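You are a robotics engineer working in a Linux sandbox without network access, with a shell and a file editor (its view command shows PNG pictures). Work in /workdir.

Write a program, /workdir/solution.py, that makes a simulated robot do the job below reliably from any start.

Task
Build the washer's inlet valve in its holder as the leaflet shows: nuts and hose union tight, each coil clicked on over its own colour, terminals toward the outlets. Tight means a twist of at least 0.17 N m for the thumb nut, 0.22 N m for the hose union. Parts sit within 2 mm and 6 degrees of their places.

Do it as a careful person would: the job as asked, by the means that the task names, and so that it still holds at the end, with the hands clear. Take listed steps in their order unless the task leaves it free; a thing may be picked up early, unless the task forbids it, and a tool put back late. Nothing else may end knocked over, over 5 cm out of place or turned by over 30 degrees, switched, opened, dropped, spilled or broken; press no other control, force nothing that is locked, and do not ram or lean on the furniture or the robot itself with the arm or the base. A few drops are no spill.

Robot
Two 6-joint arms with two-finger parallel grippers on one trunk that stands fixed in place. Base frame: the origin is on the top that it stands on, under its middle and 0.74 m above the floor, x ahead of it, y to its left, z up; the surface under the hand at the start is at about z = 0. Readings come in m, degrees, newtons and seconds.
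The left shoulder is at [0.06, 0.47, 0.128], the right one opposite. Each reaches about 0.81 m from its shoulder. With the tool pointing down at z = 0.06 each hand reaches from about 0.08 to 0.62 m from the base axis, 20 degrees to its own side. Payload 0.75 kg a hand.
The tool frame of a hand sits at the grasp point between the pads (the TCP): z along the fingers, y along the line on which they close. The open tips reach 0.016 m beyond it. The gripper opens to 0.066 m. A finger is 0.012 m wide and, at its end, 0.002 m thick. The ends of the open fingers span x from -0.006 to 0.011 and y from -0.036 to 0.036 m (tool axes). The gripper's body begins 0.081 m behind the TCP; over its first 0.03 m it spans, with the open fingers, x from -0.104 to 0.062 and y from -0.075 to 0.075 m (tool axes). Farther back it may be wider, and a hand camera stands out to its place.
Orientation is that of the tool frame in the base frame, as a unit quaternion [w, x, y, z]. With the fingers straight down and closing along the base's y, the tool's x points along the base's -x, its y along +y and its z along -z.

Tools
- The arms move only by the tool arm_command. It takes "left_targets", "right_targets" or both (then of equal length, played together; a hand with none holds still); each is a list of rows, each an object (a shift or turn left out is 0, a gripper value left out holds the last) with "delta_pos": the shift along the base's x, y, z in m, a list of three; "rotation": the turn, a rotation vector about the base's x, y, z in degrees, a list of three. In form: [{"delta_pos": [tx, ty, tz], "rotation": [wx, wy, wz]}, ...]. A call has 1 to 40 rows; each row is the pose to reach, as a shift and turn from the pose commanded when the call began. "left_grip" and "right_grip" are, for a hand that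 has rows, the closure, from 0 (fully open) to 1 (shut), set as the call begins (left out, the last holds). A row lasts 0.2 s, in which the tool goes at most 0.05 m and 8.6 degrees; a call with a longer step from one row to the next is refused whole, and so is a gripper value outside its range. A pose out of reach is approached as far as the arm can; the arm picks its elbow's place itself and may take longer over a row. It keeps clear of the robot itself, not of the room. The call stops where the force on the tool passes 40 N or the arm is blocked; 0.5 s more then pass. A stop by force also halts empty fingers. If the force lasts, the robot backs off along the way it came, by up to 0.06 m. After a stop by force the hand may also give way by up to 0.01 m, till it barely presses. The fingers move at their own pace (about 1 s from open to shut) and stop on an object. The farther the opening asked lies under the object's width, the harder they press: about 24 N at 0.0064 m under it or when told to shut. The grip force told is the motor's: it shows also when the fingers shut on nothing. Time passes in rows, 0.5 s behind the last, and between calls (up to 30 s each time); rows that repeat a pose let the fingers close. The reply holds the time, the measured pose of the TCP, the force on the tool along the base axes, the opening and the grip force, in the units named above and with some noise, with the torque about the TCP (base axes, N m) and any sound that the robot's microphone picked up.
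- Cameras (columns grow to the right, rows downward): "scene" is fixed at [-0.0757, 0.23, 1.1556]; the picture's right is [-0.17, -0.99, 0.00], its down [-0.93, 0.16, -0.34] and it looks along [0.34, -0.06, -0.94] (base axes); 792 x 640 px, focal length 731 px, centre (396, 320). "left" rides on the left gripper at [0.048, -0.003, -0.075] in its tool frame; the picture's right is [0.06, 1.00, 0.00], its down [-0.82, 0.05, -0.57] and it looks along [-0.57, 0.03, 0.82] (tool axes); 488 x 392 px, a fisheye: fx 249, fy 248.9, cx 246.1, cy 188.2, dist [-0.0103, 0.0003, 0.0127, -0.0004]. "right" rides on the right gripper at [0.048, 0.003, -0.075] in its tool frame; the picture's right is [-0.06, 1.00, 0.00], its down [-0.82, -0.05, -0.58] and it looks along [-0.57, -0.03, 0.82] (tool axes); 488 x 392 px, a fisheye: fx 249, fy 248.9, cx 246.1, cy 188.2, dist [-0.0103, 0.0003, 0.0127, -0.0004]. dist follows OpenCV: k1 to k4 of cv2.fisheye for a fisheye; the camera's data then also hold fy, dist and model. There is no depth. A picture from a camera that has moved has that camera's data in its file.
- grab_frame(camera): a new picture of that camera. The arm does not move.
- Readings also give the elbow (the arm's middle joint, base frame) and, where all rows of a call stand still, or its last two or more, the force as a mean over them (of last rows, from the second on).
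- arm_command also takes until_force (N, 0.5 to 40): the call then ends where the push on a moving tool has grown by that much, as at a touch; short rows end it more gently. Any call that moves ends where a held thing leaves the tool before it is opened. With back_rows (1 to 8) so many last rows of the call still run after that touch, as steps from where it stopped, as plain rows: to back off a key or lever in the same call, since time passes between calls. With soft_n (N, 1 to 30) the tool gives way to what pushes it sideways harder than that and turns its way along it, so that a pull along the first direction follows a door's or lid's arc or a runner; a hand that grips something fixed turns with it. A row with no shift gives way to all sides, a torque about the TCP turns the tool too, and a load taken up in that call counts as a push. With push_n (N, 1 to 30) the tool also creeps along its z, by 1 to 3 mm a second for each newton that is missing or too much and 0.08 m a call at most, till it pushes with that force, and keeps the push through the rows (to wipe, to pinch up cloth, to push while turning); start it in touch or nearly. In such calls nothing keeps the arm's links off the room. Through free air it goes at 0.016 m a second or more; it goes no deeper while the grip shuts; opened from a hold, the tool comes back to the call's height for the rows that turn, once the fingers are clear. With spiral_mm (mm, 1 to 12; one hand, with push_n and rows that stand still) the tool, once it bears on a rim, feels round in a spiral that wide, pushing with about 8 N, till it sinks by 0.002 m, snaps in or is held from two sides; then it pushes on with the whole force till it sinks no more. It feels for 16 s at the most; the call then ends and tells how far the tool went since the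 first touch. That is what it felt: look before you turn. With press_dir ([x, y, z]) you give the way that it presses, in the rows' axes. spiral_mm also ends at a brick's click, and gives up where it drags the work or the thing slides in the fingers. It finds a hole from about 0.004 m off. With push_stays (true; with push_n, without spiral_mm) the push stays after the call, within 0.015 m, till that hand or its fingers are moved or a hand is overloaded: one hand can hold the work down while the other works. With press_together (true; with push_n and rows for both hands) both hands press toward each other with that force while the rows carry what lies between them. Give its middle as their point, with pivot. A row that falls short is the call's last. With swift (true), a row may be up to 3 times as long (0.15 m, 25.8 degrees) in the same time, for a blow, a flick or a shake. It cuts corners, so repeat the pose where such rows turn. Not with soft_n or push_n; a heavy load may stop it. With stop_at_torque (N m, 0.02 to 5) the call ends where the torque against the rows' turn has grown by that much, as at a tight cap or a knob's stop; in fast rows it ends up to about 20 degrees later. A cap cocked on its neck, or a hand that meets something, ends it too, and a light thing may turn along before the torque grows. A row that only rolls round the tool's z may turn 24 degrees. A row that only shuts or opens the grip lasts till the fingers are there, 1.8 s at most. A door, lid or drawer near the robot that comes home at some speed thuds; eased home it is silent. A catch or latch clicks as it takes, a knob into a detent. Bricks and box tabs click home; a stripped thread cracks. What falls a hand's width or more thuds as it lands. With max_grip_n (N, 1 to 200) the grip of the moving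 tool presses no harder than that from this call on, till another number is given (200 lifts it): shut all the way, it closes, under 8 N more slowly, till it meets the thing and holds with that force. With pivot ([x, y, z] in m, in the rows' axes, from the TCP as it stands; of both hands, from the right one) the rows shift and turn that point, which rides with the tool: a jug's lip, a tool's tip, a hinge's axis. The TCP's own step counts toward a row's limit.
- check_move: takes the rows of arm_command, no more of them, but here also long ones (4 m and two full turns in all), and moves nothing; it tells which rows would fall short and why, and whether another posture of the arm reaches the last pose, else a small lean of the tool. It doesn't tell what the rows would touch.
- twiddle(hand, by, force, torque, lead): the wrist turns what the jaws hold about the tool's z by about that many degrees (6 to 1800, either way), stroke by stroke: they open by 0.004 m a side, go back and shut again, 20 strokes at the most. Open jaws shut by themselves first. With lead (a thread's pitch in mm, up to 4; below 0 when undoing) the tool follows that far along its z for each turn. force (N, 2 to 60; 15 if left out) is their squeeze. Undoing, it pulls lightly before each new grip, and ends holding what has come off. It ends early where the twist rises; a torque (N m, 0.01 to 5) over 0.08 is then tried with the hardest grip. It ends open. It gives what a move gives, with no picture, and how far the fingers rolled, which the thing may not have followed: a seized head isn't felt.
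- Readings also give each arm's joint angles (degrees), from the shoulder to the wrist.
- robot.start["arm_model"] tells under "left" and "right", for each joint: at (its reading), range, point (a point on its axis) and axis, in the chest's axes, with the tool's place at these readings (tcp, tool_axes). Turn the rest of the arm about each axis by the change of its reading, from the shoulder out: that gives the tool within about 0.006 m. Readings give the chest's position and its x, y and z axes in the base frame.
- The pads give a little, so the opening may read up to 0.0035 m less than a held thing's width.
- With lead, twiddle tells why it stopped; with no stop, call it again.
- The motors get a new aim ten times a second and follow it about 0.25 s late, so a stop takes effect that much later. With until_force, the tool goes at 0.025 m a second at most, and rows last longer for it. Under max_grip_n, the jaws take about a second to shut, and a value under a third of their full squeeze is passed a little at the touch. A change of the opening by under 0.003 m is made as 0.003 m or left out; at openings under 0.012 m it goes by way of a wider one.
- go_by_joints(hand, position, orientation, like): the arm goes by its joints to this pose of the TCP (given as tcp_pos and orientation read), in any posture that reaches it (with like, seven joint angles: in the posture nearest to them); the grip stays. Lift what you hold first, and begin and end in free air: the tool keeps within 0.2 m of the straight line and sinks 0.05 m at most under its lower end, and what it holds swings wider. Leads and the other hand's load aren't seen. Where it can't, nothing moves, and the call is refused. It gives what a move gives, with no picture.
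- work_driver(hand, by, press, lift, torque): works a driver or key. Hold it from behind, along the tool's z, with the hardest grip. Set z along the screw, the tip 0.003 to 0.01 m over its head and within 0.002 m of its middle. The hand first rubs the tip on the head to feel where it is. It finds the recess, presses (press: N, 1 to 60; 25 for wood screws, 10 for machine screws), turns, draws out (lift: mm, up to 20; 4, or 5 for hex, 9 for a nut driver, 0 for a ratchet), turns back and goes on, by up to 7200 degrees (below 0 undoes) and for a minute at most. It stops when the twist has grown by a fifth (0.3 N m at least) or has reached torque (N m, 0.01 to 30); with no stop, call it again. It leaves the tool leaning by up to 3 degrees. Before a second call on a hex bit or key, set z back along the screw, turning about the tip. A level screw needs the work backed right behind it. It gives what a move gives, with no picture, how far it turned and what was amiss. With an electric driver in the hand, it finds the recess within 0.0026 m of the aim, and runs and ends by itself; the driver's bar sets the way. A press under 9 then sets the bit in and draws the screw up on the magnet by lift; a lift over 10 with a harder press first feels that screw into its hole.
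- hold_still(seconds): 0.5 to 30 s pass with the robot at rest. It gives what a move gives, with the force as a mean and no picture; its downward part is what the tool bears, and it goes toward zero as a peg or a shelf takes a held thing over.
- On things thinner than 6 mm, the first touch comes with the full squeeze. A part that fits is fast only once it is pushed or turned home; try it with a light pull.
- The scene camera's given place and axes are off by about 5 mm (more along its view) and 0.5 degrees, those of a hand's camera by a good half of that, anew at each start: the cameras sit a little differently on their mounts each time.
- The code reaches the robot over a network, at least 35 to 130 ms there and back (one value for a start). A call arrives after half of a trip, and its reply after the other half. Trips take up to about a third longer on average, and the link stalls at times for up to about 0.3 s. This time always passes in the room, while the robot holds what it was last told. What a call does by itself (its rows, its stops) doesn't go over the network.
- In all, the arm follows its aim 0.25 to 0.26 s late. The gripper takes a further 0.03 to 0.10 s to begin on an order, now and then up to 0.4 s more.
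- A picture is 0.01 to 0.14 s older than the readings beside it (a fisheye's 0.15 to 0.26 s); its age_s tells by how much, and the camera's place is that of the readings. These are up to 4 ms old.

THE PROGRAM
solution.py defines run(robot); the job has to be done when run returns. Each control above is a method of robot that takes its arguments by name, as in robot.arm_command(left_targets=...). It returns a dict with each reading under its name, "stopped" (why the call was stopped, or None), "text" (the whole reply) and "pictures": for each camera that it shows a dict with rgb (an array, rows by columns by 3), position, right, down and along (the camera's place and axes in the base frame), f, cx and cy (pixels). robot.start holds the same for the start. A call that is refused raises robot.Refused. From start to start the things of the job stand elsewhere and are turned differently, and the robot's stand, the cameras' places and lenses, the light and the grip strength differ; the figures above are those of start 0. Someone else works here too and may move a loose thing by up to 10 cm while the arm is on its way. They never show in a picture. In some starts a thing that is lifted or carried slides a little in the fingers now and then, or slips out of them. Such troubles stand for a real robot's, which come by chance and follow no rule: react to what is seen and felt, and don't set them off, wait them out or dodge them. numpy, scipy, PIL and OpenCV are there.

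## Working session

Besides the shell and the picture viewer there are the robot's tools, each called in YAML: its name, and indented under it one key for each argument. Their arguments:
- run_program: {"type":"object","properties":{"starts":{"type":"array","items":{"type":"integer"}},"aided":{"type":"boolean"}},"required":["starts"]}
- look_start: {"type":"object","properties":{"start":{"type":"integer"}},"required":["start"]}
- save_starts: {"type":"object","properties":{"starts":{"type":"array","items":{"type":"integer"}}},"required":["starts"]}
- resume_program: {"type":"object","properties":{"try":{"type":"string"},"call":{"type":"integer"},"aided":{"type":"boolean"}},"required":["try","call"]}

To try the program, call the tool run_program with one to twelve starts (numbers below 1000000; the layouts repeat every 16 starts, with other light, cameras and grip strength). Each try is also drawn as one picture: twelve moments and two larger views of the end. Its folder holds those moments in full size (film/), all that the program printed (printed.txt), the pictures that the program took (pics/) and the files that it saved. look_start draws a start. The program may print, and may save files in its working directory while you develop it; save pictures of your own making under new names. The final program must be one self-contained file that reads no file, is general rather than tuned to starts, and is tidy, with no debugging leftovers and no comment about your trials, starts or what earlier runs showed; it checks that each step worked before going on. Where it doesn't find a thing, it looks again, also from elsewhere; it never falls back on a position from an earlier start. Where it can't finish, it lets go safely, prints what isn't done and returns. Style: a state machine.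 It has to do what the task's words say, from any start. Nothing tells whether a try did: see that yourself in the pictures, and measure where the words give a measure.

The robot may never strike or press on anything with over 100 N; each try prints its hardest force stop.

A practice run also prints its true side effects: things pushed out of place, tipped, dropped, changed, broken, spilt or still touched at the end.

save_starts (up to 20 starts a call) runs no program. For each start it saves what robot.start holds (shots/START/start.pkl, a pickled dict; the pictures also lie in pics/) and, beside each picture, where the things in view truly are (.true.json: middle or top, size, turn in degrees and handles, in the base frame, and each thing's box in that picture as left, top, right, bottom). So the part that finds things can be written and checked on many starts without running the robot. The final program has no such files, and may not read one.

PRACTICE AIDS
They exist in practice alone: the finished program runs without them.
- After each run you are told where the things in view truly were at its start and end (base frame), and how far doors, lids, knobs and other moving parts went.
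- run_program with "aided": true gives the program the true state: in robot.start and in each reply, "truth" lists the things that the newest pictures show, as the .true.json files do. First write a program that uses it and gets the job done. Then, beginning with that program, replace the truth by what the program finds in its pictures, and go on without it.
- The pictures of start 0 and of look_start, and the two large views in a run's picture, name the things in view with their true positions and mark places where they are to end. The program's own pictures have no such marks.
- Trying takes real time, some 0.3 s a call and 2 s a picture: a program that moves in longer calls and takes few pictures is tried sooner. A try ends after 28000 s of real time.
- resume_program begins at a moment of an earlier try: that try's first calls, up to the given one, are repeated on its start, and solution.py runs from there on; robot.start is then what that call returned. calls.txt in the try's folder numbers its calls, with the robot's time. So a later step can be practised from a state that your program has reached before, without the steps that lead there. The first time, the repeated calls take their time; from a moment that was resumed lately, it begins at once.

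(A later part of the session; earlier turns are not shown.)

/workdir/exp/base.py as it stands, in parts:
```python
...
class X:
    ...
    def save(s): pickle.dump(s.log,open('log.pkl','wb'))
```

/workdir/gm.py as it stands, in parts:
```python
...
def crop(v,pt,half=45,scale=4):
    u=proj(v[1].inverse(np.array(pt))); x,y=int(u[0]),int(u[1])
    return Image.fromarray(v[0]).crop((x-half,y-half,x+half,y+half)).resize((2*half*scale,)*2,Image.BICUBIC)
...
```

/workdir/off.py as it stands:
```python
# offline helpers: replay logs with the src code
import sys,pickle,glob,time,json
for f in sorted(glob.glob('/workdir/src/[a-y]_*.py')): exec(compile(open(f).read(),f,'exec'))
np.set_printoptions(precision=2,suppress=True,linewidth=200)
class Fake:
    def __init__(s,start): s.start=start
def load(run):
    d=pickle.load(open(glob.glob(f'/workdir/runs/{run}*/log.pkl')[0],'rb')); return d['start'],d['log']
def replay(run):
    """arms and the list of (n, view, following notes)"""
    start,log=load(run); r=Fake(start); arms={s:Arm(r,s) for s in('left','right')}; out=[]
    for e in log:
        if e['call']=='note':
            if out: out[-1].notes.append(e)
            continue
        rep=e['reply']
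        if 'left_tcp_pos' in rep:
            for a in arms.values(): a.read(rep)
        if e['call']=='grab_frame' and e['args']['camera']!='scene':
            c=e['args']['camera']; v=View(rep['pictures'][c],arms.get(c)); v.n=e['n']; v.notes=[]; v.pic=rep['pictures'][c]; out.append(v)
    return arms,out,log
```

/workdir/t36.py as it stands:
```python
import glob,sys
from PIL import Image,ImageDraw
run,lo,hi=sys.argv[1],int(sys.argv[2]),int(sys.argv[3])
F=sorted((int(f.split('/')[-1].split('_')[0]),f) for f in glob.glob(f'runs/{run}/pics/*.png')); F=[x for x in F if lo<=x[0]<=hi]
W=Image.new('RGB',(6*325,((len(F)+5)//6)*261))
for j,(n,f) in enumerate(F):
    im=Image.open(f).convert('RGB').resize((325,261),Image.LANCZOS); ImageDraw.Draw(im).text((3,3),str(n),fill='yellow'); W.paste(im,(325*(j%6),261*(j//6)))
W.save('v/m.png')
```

View /workdir/v/m1.png

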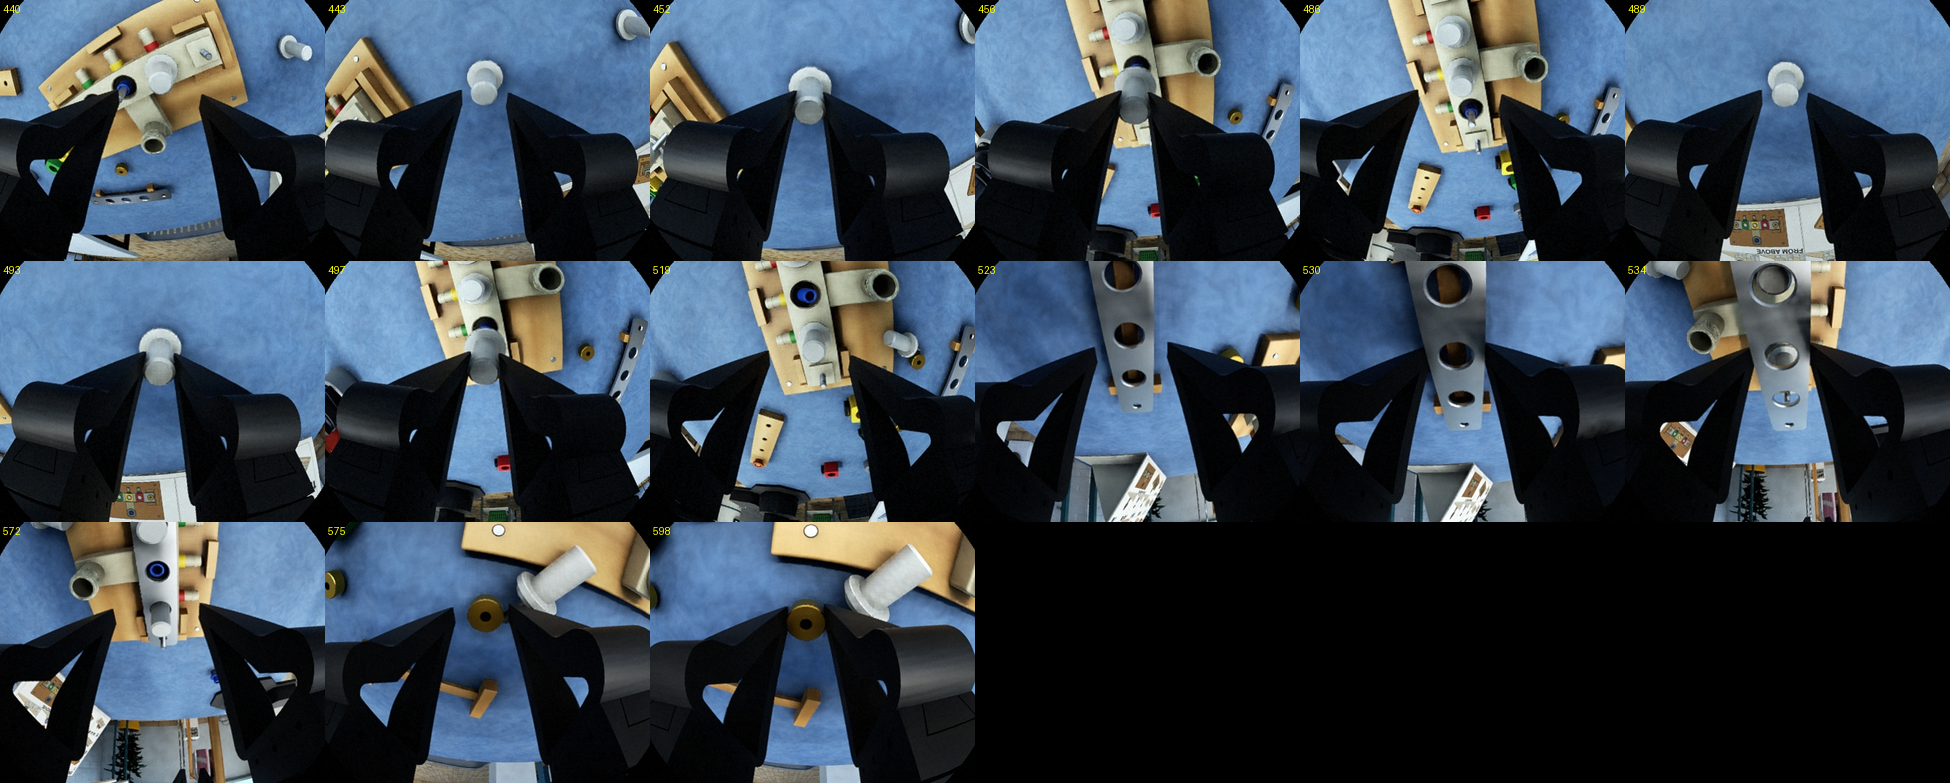

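View /workdir/v/m2.png

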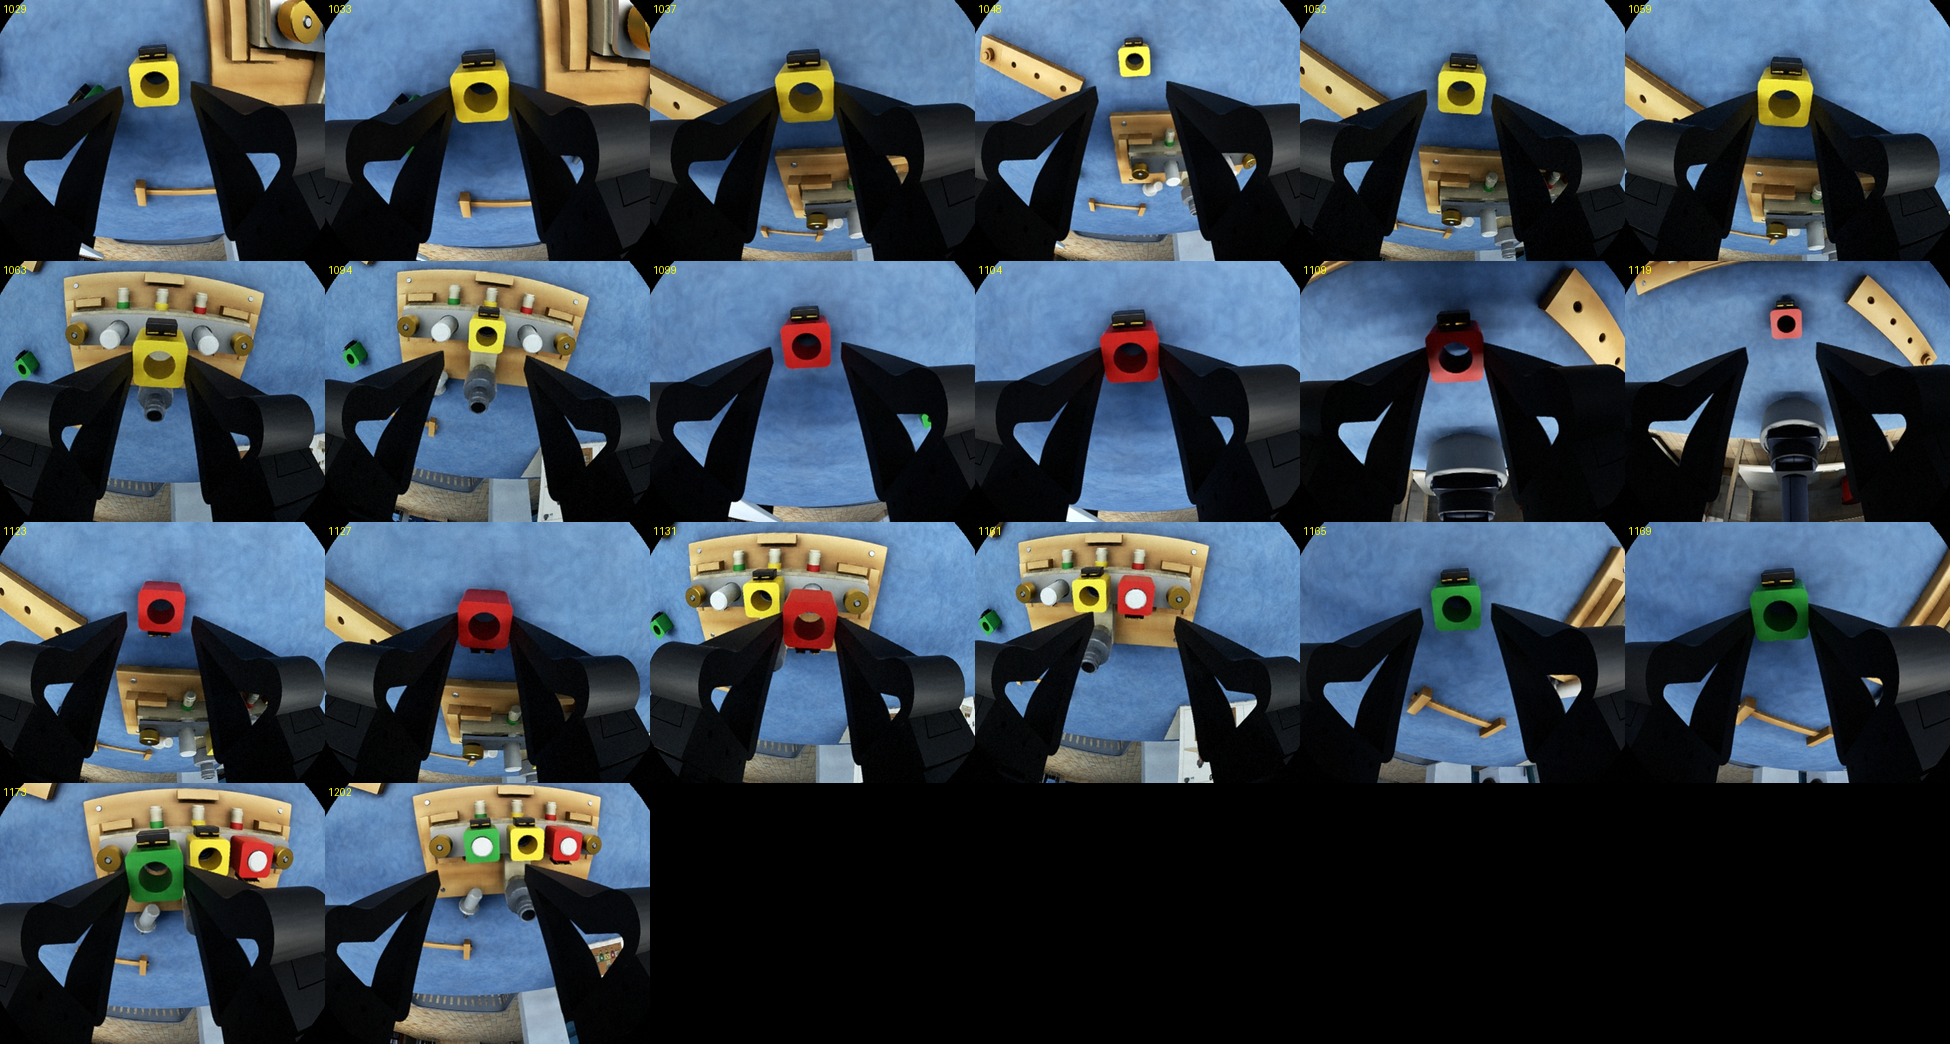

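View /workdir/v/m3.png

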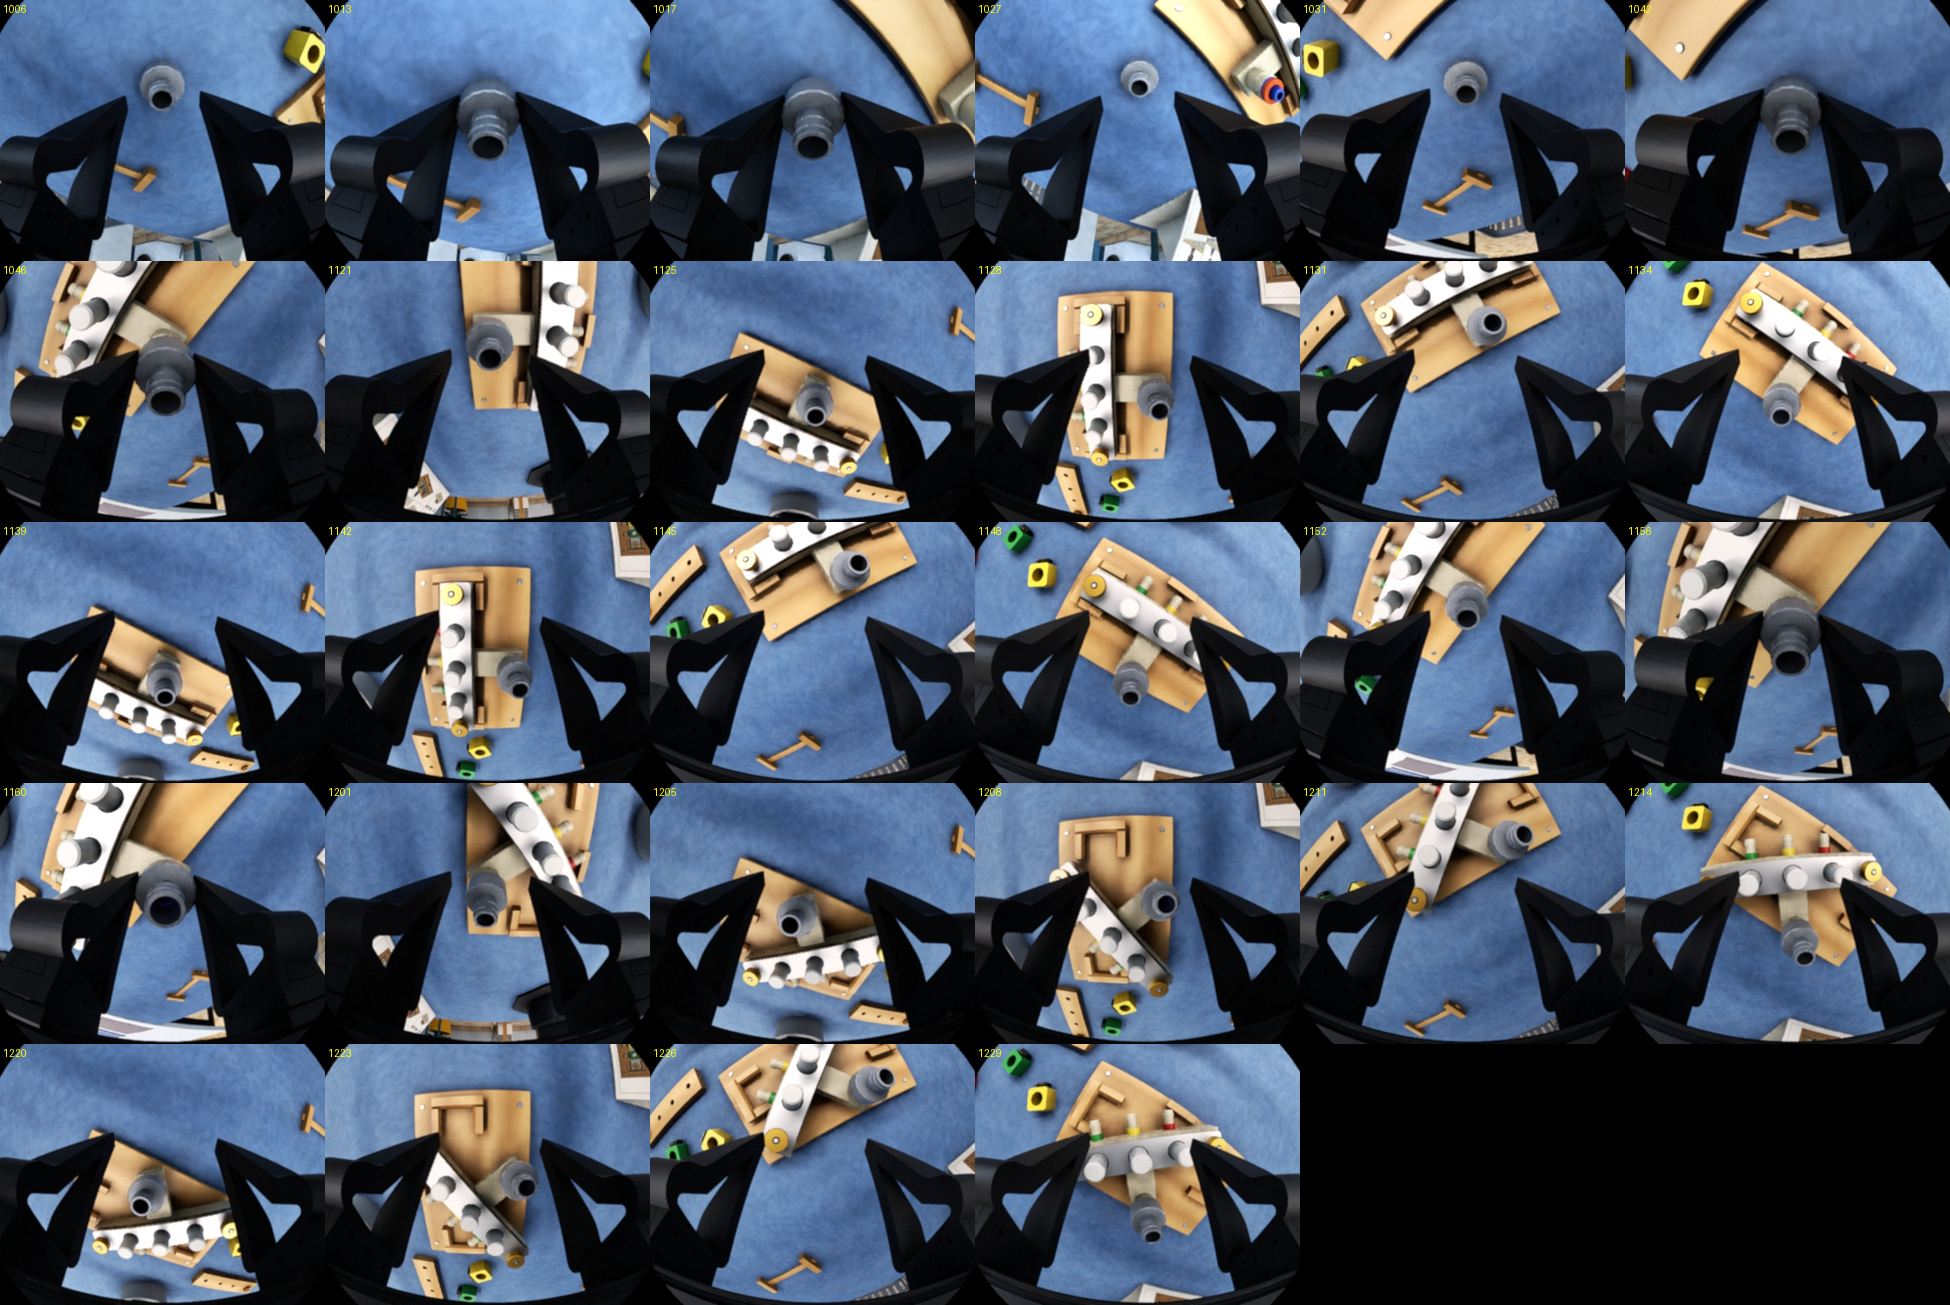

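save_starts:
  starts: [100,101,102,103,104,105,106,107,108,109,110,111,112,113,114,115]

```text
shots/100: start.pkl, pics/000_scene.true.json, pics/000_right.true.json, pics/000_left.true.json
shots/101: start.pkl, pics/000_scene.true.json, pics/000_right.true.json, pics/000_left.true.json
shots/102: start.pkl, pics/000_scene.true.json, pics/000_right.true.json, pics/000_left.true.json
shots/103: start.pkl, pics/000_scene.true.json, pics/000_right.true.json, pics/000_left.true.json
shots/104: start.pkl, pics/000_scene.true.json, pics/000_right.true.json, pics/000_left.true.json
shots/105: start.pkl, pics/000_scene.true.json, pics/000_right.true.json, pics/000_left.true.json
shots/106: start.pkl, pics/000_scene.true.json, pics/000_right.true.json, pics/000_left.true.json
shots/107: start.pkl, pics/000_scene.true.json, pics/000_right.true.json, pics/000_left.true.json
shots/108: start.pkl, pics/000_scene.true.json, pics/000_right.true.json, pics/000_left.true.json
shots/109: start.pkl, pics/000_scene.true.json, pics/000_right.true.json, pics/000_left.true.json
shots/110: start.pkl, pics/000_scene.true.json, pics/000_right.true.json, pics/000_left.true.json
shots/111: start.pkl, pics/000_scene.true.json, pics/000_right.true.json, pics/000_left.true.json
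shots/112: start.pkl, pics/000_scene.true.json, pics/000_right.true.json, pics/000_left.true.json
shots/113: start.pkl, pics/000_scene.true.json, pics/000_right.true.json, pics/000_left.true.json
shots/114: start.pkl, pics/000_scene.true.json, pics/000_right.true.json, pics/000_left.true.json
shots/115: start.pkl, pics/000_scene.true.json, pics/000_right.true.json, pics/000_left.true.json
```

```bash
cd /workdir; python3 - <<'E'
import glob
from PIL import Image
R='runs/046_start112'
N=sorted(int(f.split('/')[-1].split('_')[0]) for f in glob.glob(R+'/pics/*.png')); N=[n for n in N if n>0]
C=[l.split() for l in open(R+'/calls.txt')]; G=[c for c in C if c[3]=='grab_frame']; print(len(N),len(G))
m=dict(zip(N,G))
for a,b in ((456,486),(497,519)):
    i,j=int(m[a][0]),int(m[b][0]); print(a,b,'calls',i,j); print(' '.join('%s:%.1f%s'%(C[k][0],float(C[k][1])-float(C[k-1][1]),'' if C[k][3]=='arm_command' else C[k][3][0]) for k in range(i,j)))
W=Image.new('RGB',(3*650,2*650))
for k,(n,box) in enumerate(((486,(144,0,344,200)),(497,(144,0,344,200)),(519,(144,0,404,260)),(523,(0,0,488,392)),(575,(200,0,440,240)),(572,(120,0,360,240)))):
    W.paste(Image.open(glob.glob(f'{R}/pics/{n}_*.png')[0]).convert('RGB').crop(box).resize((650,650),Image.BICUBIC),(650*(k%3),650*(k//3)))
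W.save('v/m1.png')
E
python3 t36.py 046_start112 826 870; cat sv.py; ls runs | head -40
```

```text
146 146
456 486 calls 411 440
412:1.9 413:1.1 414:1.2 415:1.2 416:1.1 417:1.2 418:1.5 419:1.8 420:1.9 421:1.5 422:1.6 423:1.5 424:1.2 425:1.1 426:1.2 427:1.2 428:1.1 429:1.6 430:1.5 431:1.8 432:1.6 433:1.5 434:1.6 435:1.1 436:1.2 437:2.2 438:1.5 439:1.1h 440:0.0g
497 519 calls 451 472
452:1.9 453:1.1 454:1.6 455:1.8 456:1.7 457:1.6 458:1.1 459:1.2 460:1.1 461:1.6 462:1.6 463:1.7 464:1.6 465:1.5 466:1.6 467:1.1 468:1.2 469:2.2 470:1.5 471:1.1h 472:0.0g
from off import *
import os
from PIL import Image,ImageDraw
STARTS=[17,18,19,20,22,23,24,26,27,28,30,31]
def survey(s):
    arms,V,log=replay(f'012_start{s}'); A=[arms['left'],arms['right']]; f=f'/workdir/v/cal{s}.pkl'
    if os.path.exists(f):
        for a,e in zip(A,pickle.load(open(f,'rb'))): a.chain,a.mount=with_errors(a,e)
        for v in V: v.place()
        for a in A: a.table_colour=table_colour([v for v in V if v.arm is a])
    else:
        n=calibrate(A,V); e,w,size=calibrate.info; pickle.dump(e,open(f,'wb'))
        print(s,n,'%.2f'%np.median(size),*[f'| {np.degrees(y[:6])} {np.degrees(y[9:11])} {y[11:14]*1000}' for y in e])
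    return A,V
def truth(s):
    T={}
    for c in('scene','left','right'):
        for t in json.load(open(f'/workdir/shots/{s}/pics/000_{c}.true.json'))['things']: T[tuple(t['centre'])]=t
    return list(T.values())
def sheet(ims,cols,out='/workdir/v/m.png'):
    w=max(i.width for i in ims);h=max(i.height for i in ims); W=Image.new('RGB',(w*cols,h*((len(ims)+cols-1)//cols)))
    for k,i in enumerate(ims): W.paste(i,((k%cols)*w,(k//cols)*h))
    W.save(out)
002_start5
003_start0
004_start0
005_start0
006_start0
006_start1
007_start0
008_start0
009_start11
009_start5
010_start0
011_start0
012_start17
012_start18
012_start19
012_start20
012_start22
012_start23
012_start24
012_start26
012_start27
012_start28
012_start30
012_start31
014_start17
014_start19
015_start17
016_start17
017_start17
018_start17
019_start17
020_start17
021_start17
022_start17
023_start17
024_start17
025_start17
026_start32
026_start33
026_start34
```

View /workdir/v/m1.png

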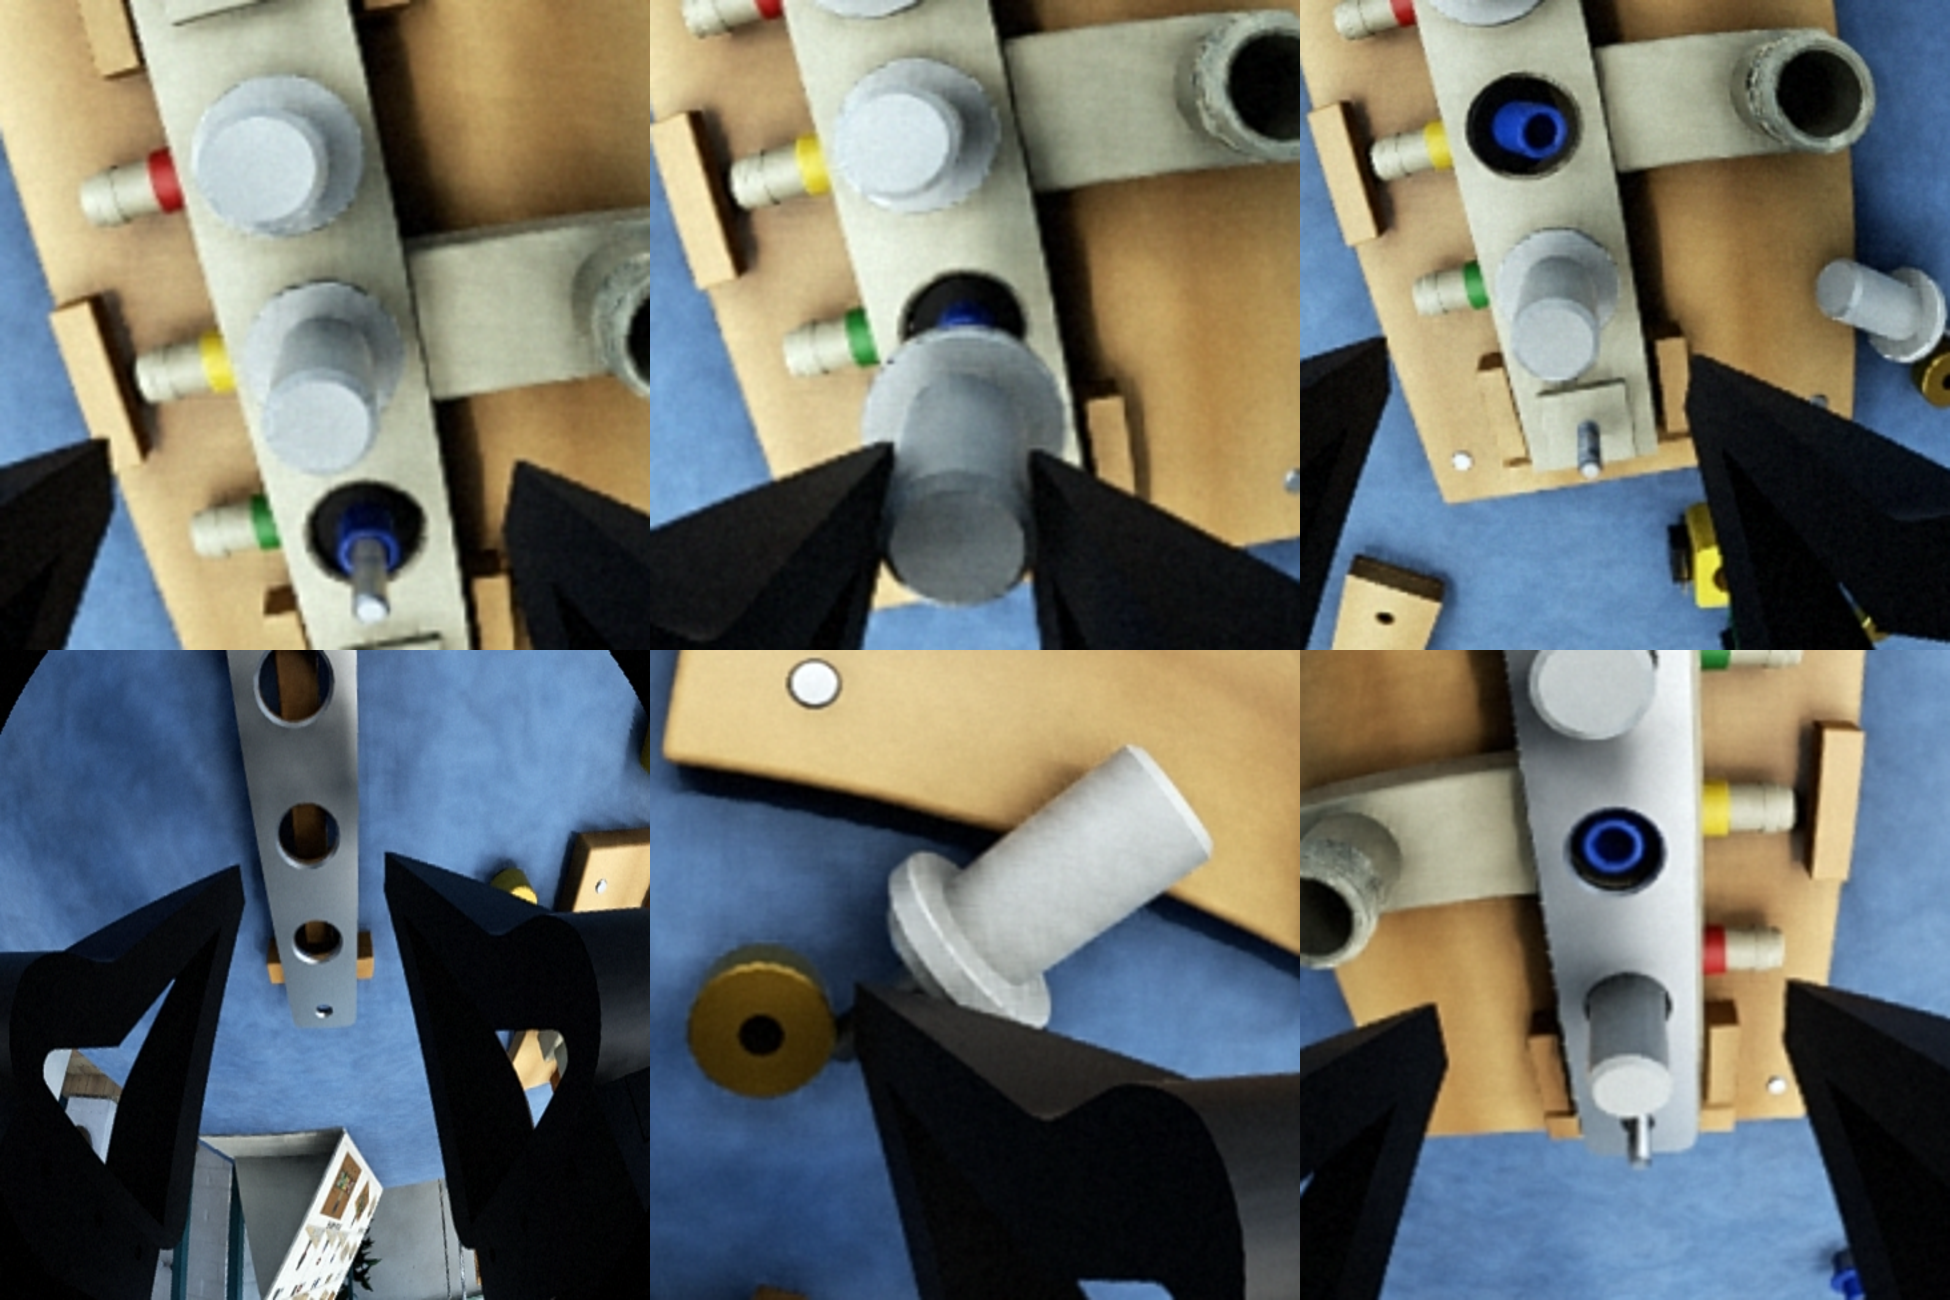

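View /workdir/v/m.png

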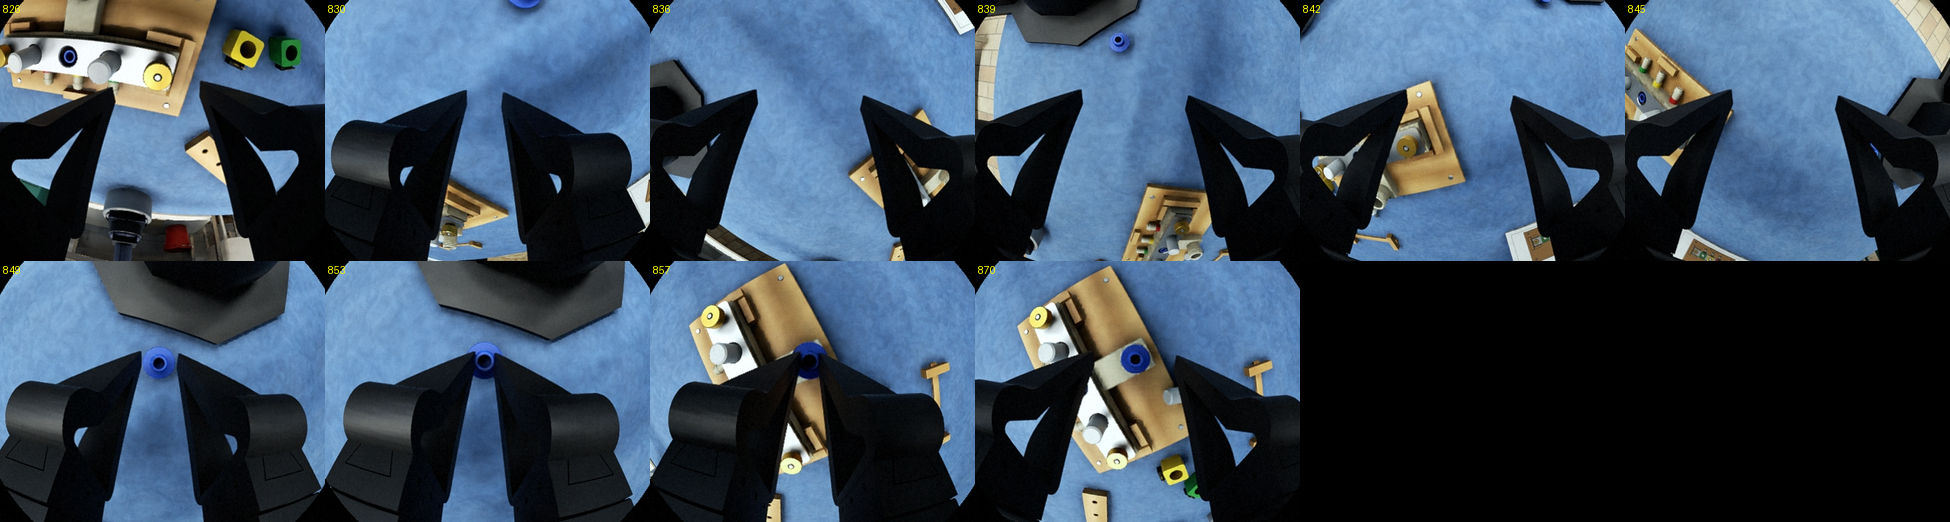

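```bash
cd /workdir; ls; ls src; wc -l src/*.py; cat mk.sh
```

```text
__pycache__
an.py
an5.py
ba.py
cal0.pkl
cal10.pkl
ck.py
dev.py
ds.py
ed.py
ef.py
ef2.py
ef3.py
ef4.py
errfit.py
exp
fs.py
geo.py
gm.py
hh.py
ih.py
ihs.py
jobs
kin.py
mk.sh
mont.py
mount0.pkl
off.py
pics
plot.py
rm.py
rp.py
runs
sc.py
sfm.py
shots
show.py
solution.py
solution_045.py
sr.py
src
src_bak10
src_bak11
src_bak12
src_bak13
src_bak14
src_bak15
src_bak16
src_bak7
src_bak8
src_bak9
st.py
start0
sv.py
t.py
t10.py
t11.py
t12.py
t13.py
t14.py
t15.py
t16.py
t17.py
t18.py
t19.py
t2.py
t20.py
t21.py
t22.py
t23.py
t24.py
t25.py
t26.py
t27.py
t28.py
t29.py
t3.py
t30.py
t31.py
t32.py
t33.py
t34.py
t35.py
t36.py
t37.py
t4.py
t5.py
t6.py
t7.py
t8.py
t9.py
tc.py
tr.py
tt.py
v
zoom.py
a_head.py
b_shapes.py
c_view.py
d_arm.py
e_calib.py
f_kinds.py
g_see.py
h_room.py
i_steps.py
j_find.py
k_job.py
z_run.py
    77 src/a_head.py
   118 src/b_shapes.py
    77 src/c_view.py
   416 src/d_arm.py
   142 src/e_calib.py
   134 src/f_kinds.py
   177 src/g_see.py
   234 src/h_room.py
    55 src/i_steps.py
   188 src/j_find.py
   589 src/k_job.py
     4 src/z_run.py
  2211 total
#!/bin/bash
cd /workdir
if [ "$1" = final ]; then cat src/*.py | grep -v "# DEV" > solution.py; else (cat src/*.py | sed 's/^def run(robot)/def main(robot)/'; cat exp/rec.py "$@") > solution.py; fi
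python3 -m py_compile solution.py
python3 -c "import runpy; runpy.run_path(\"solution.py\")"
```

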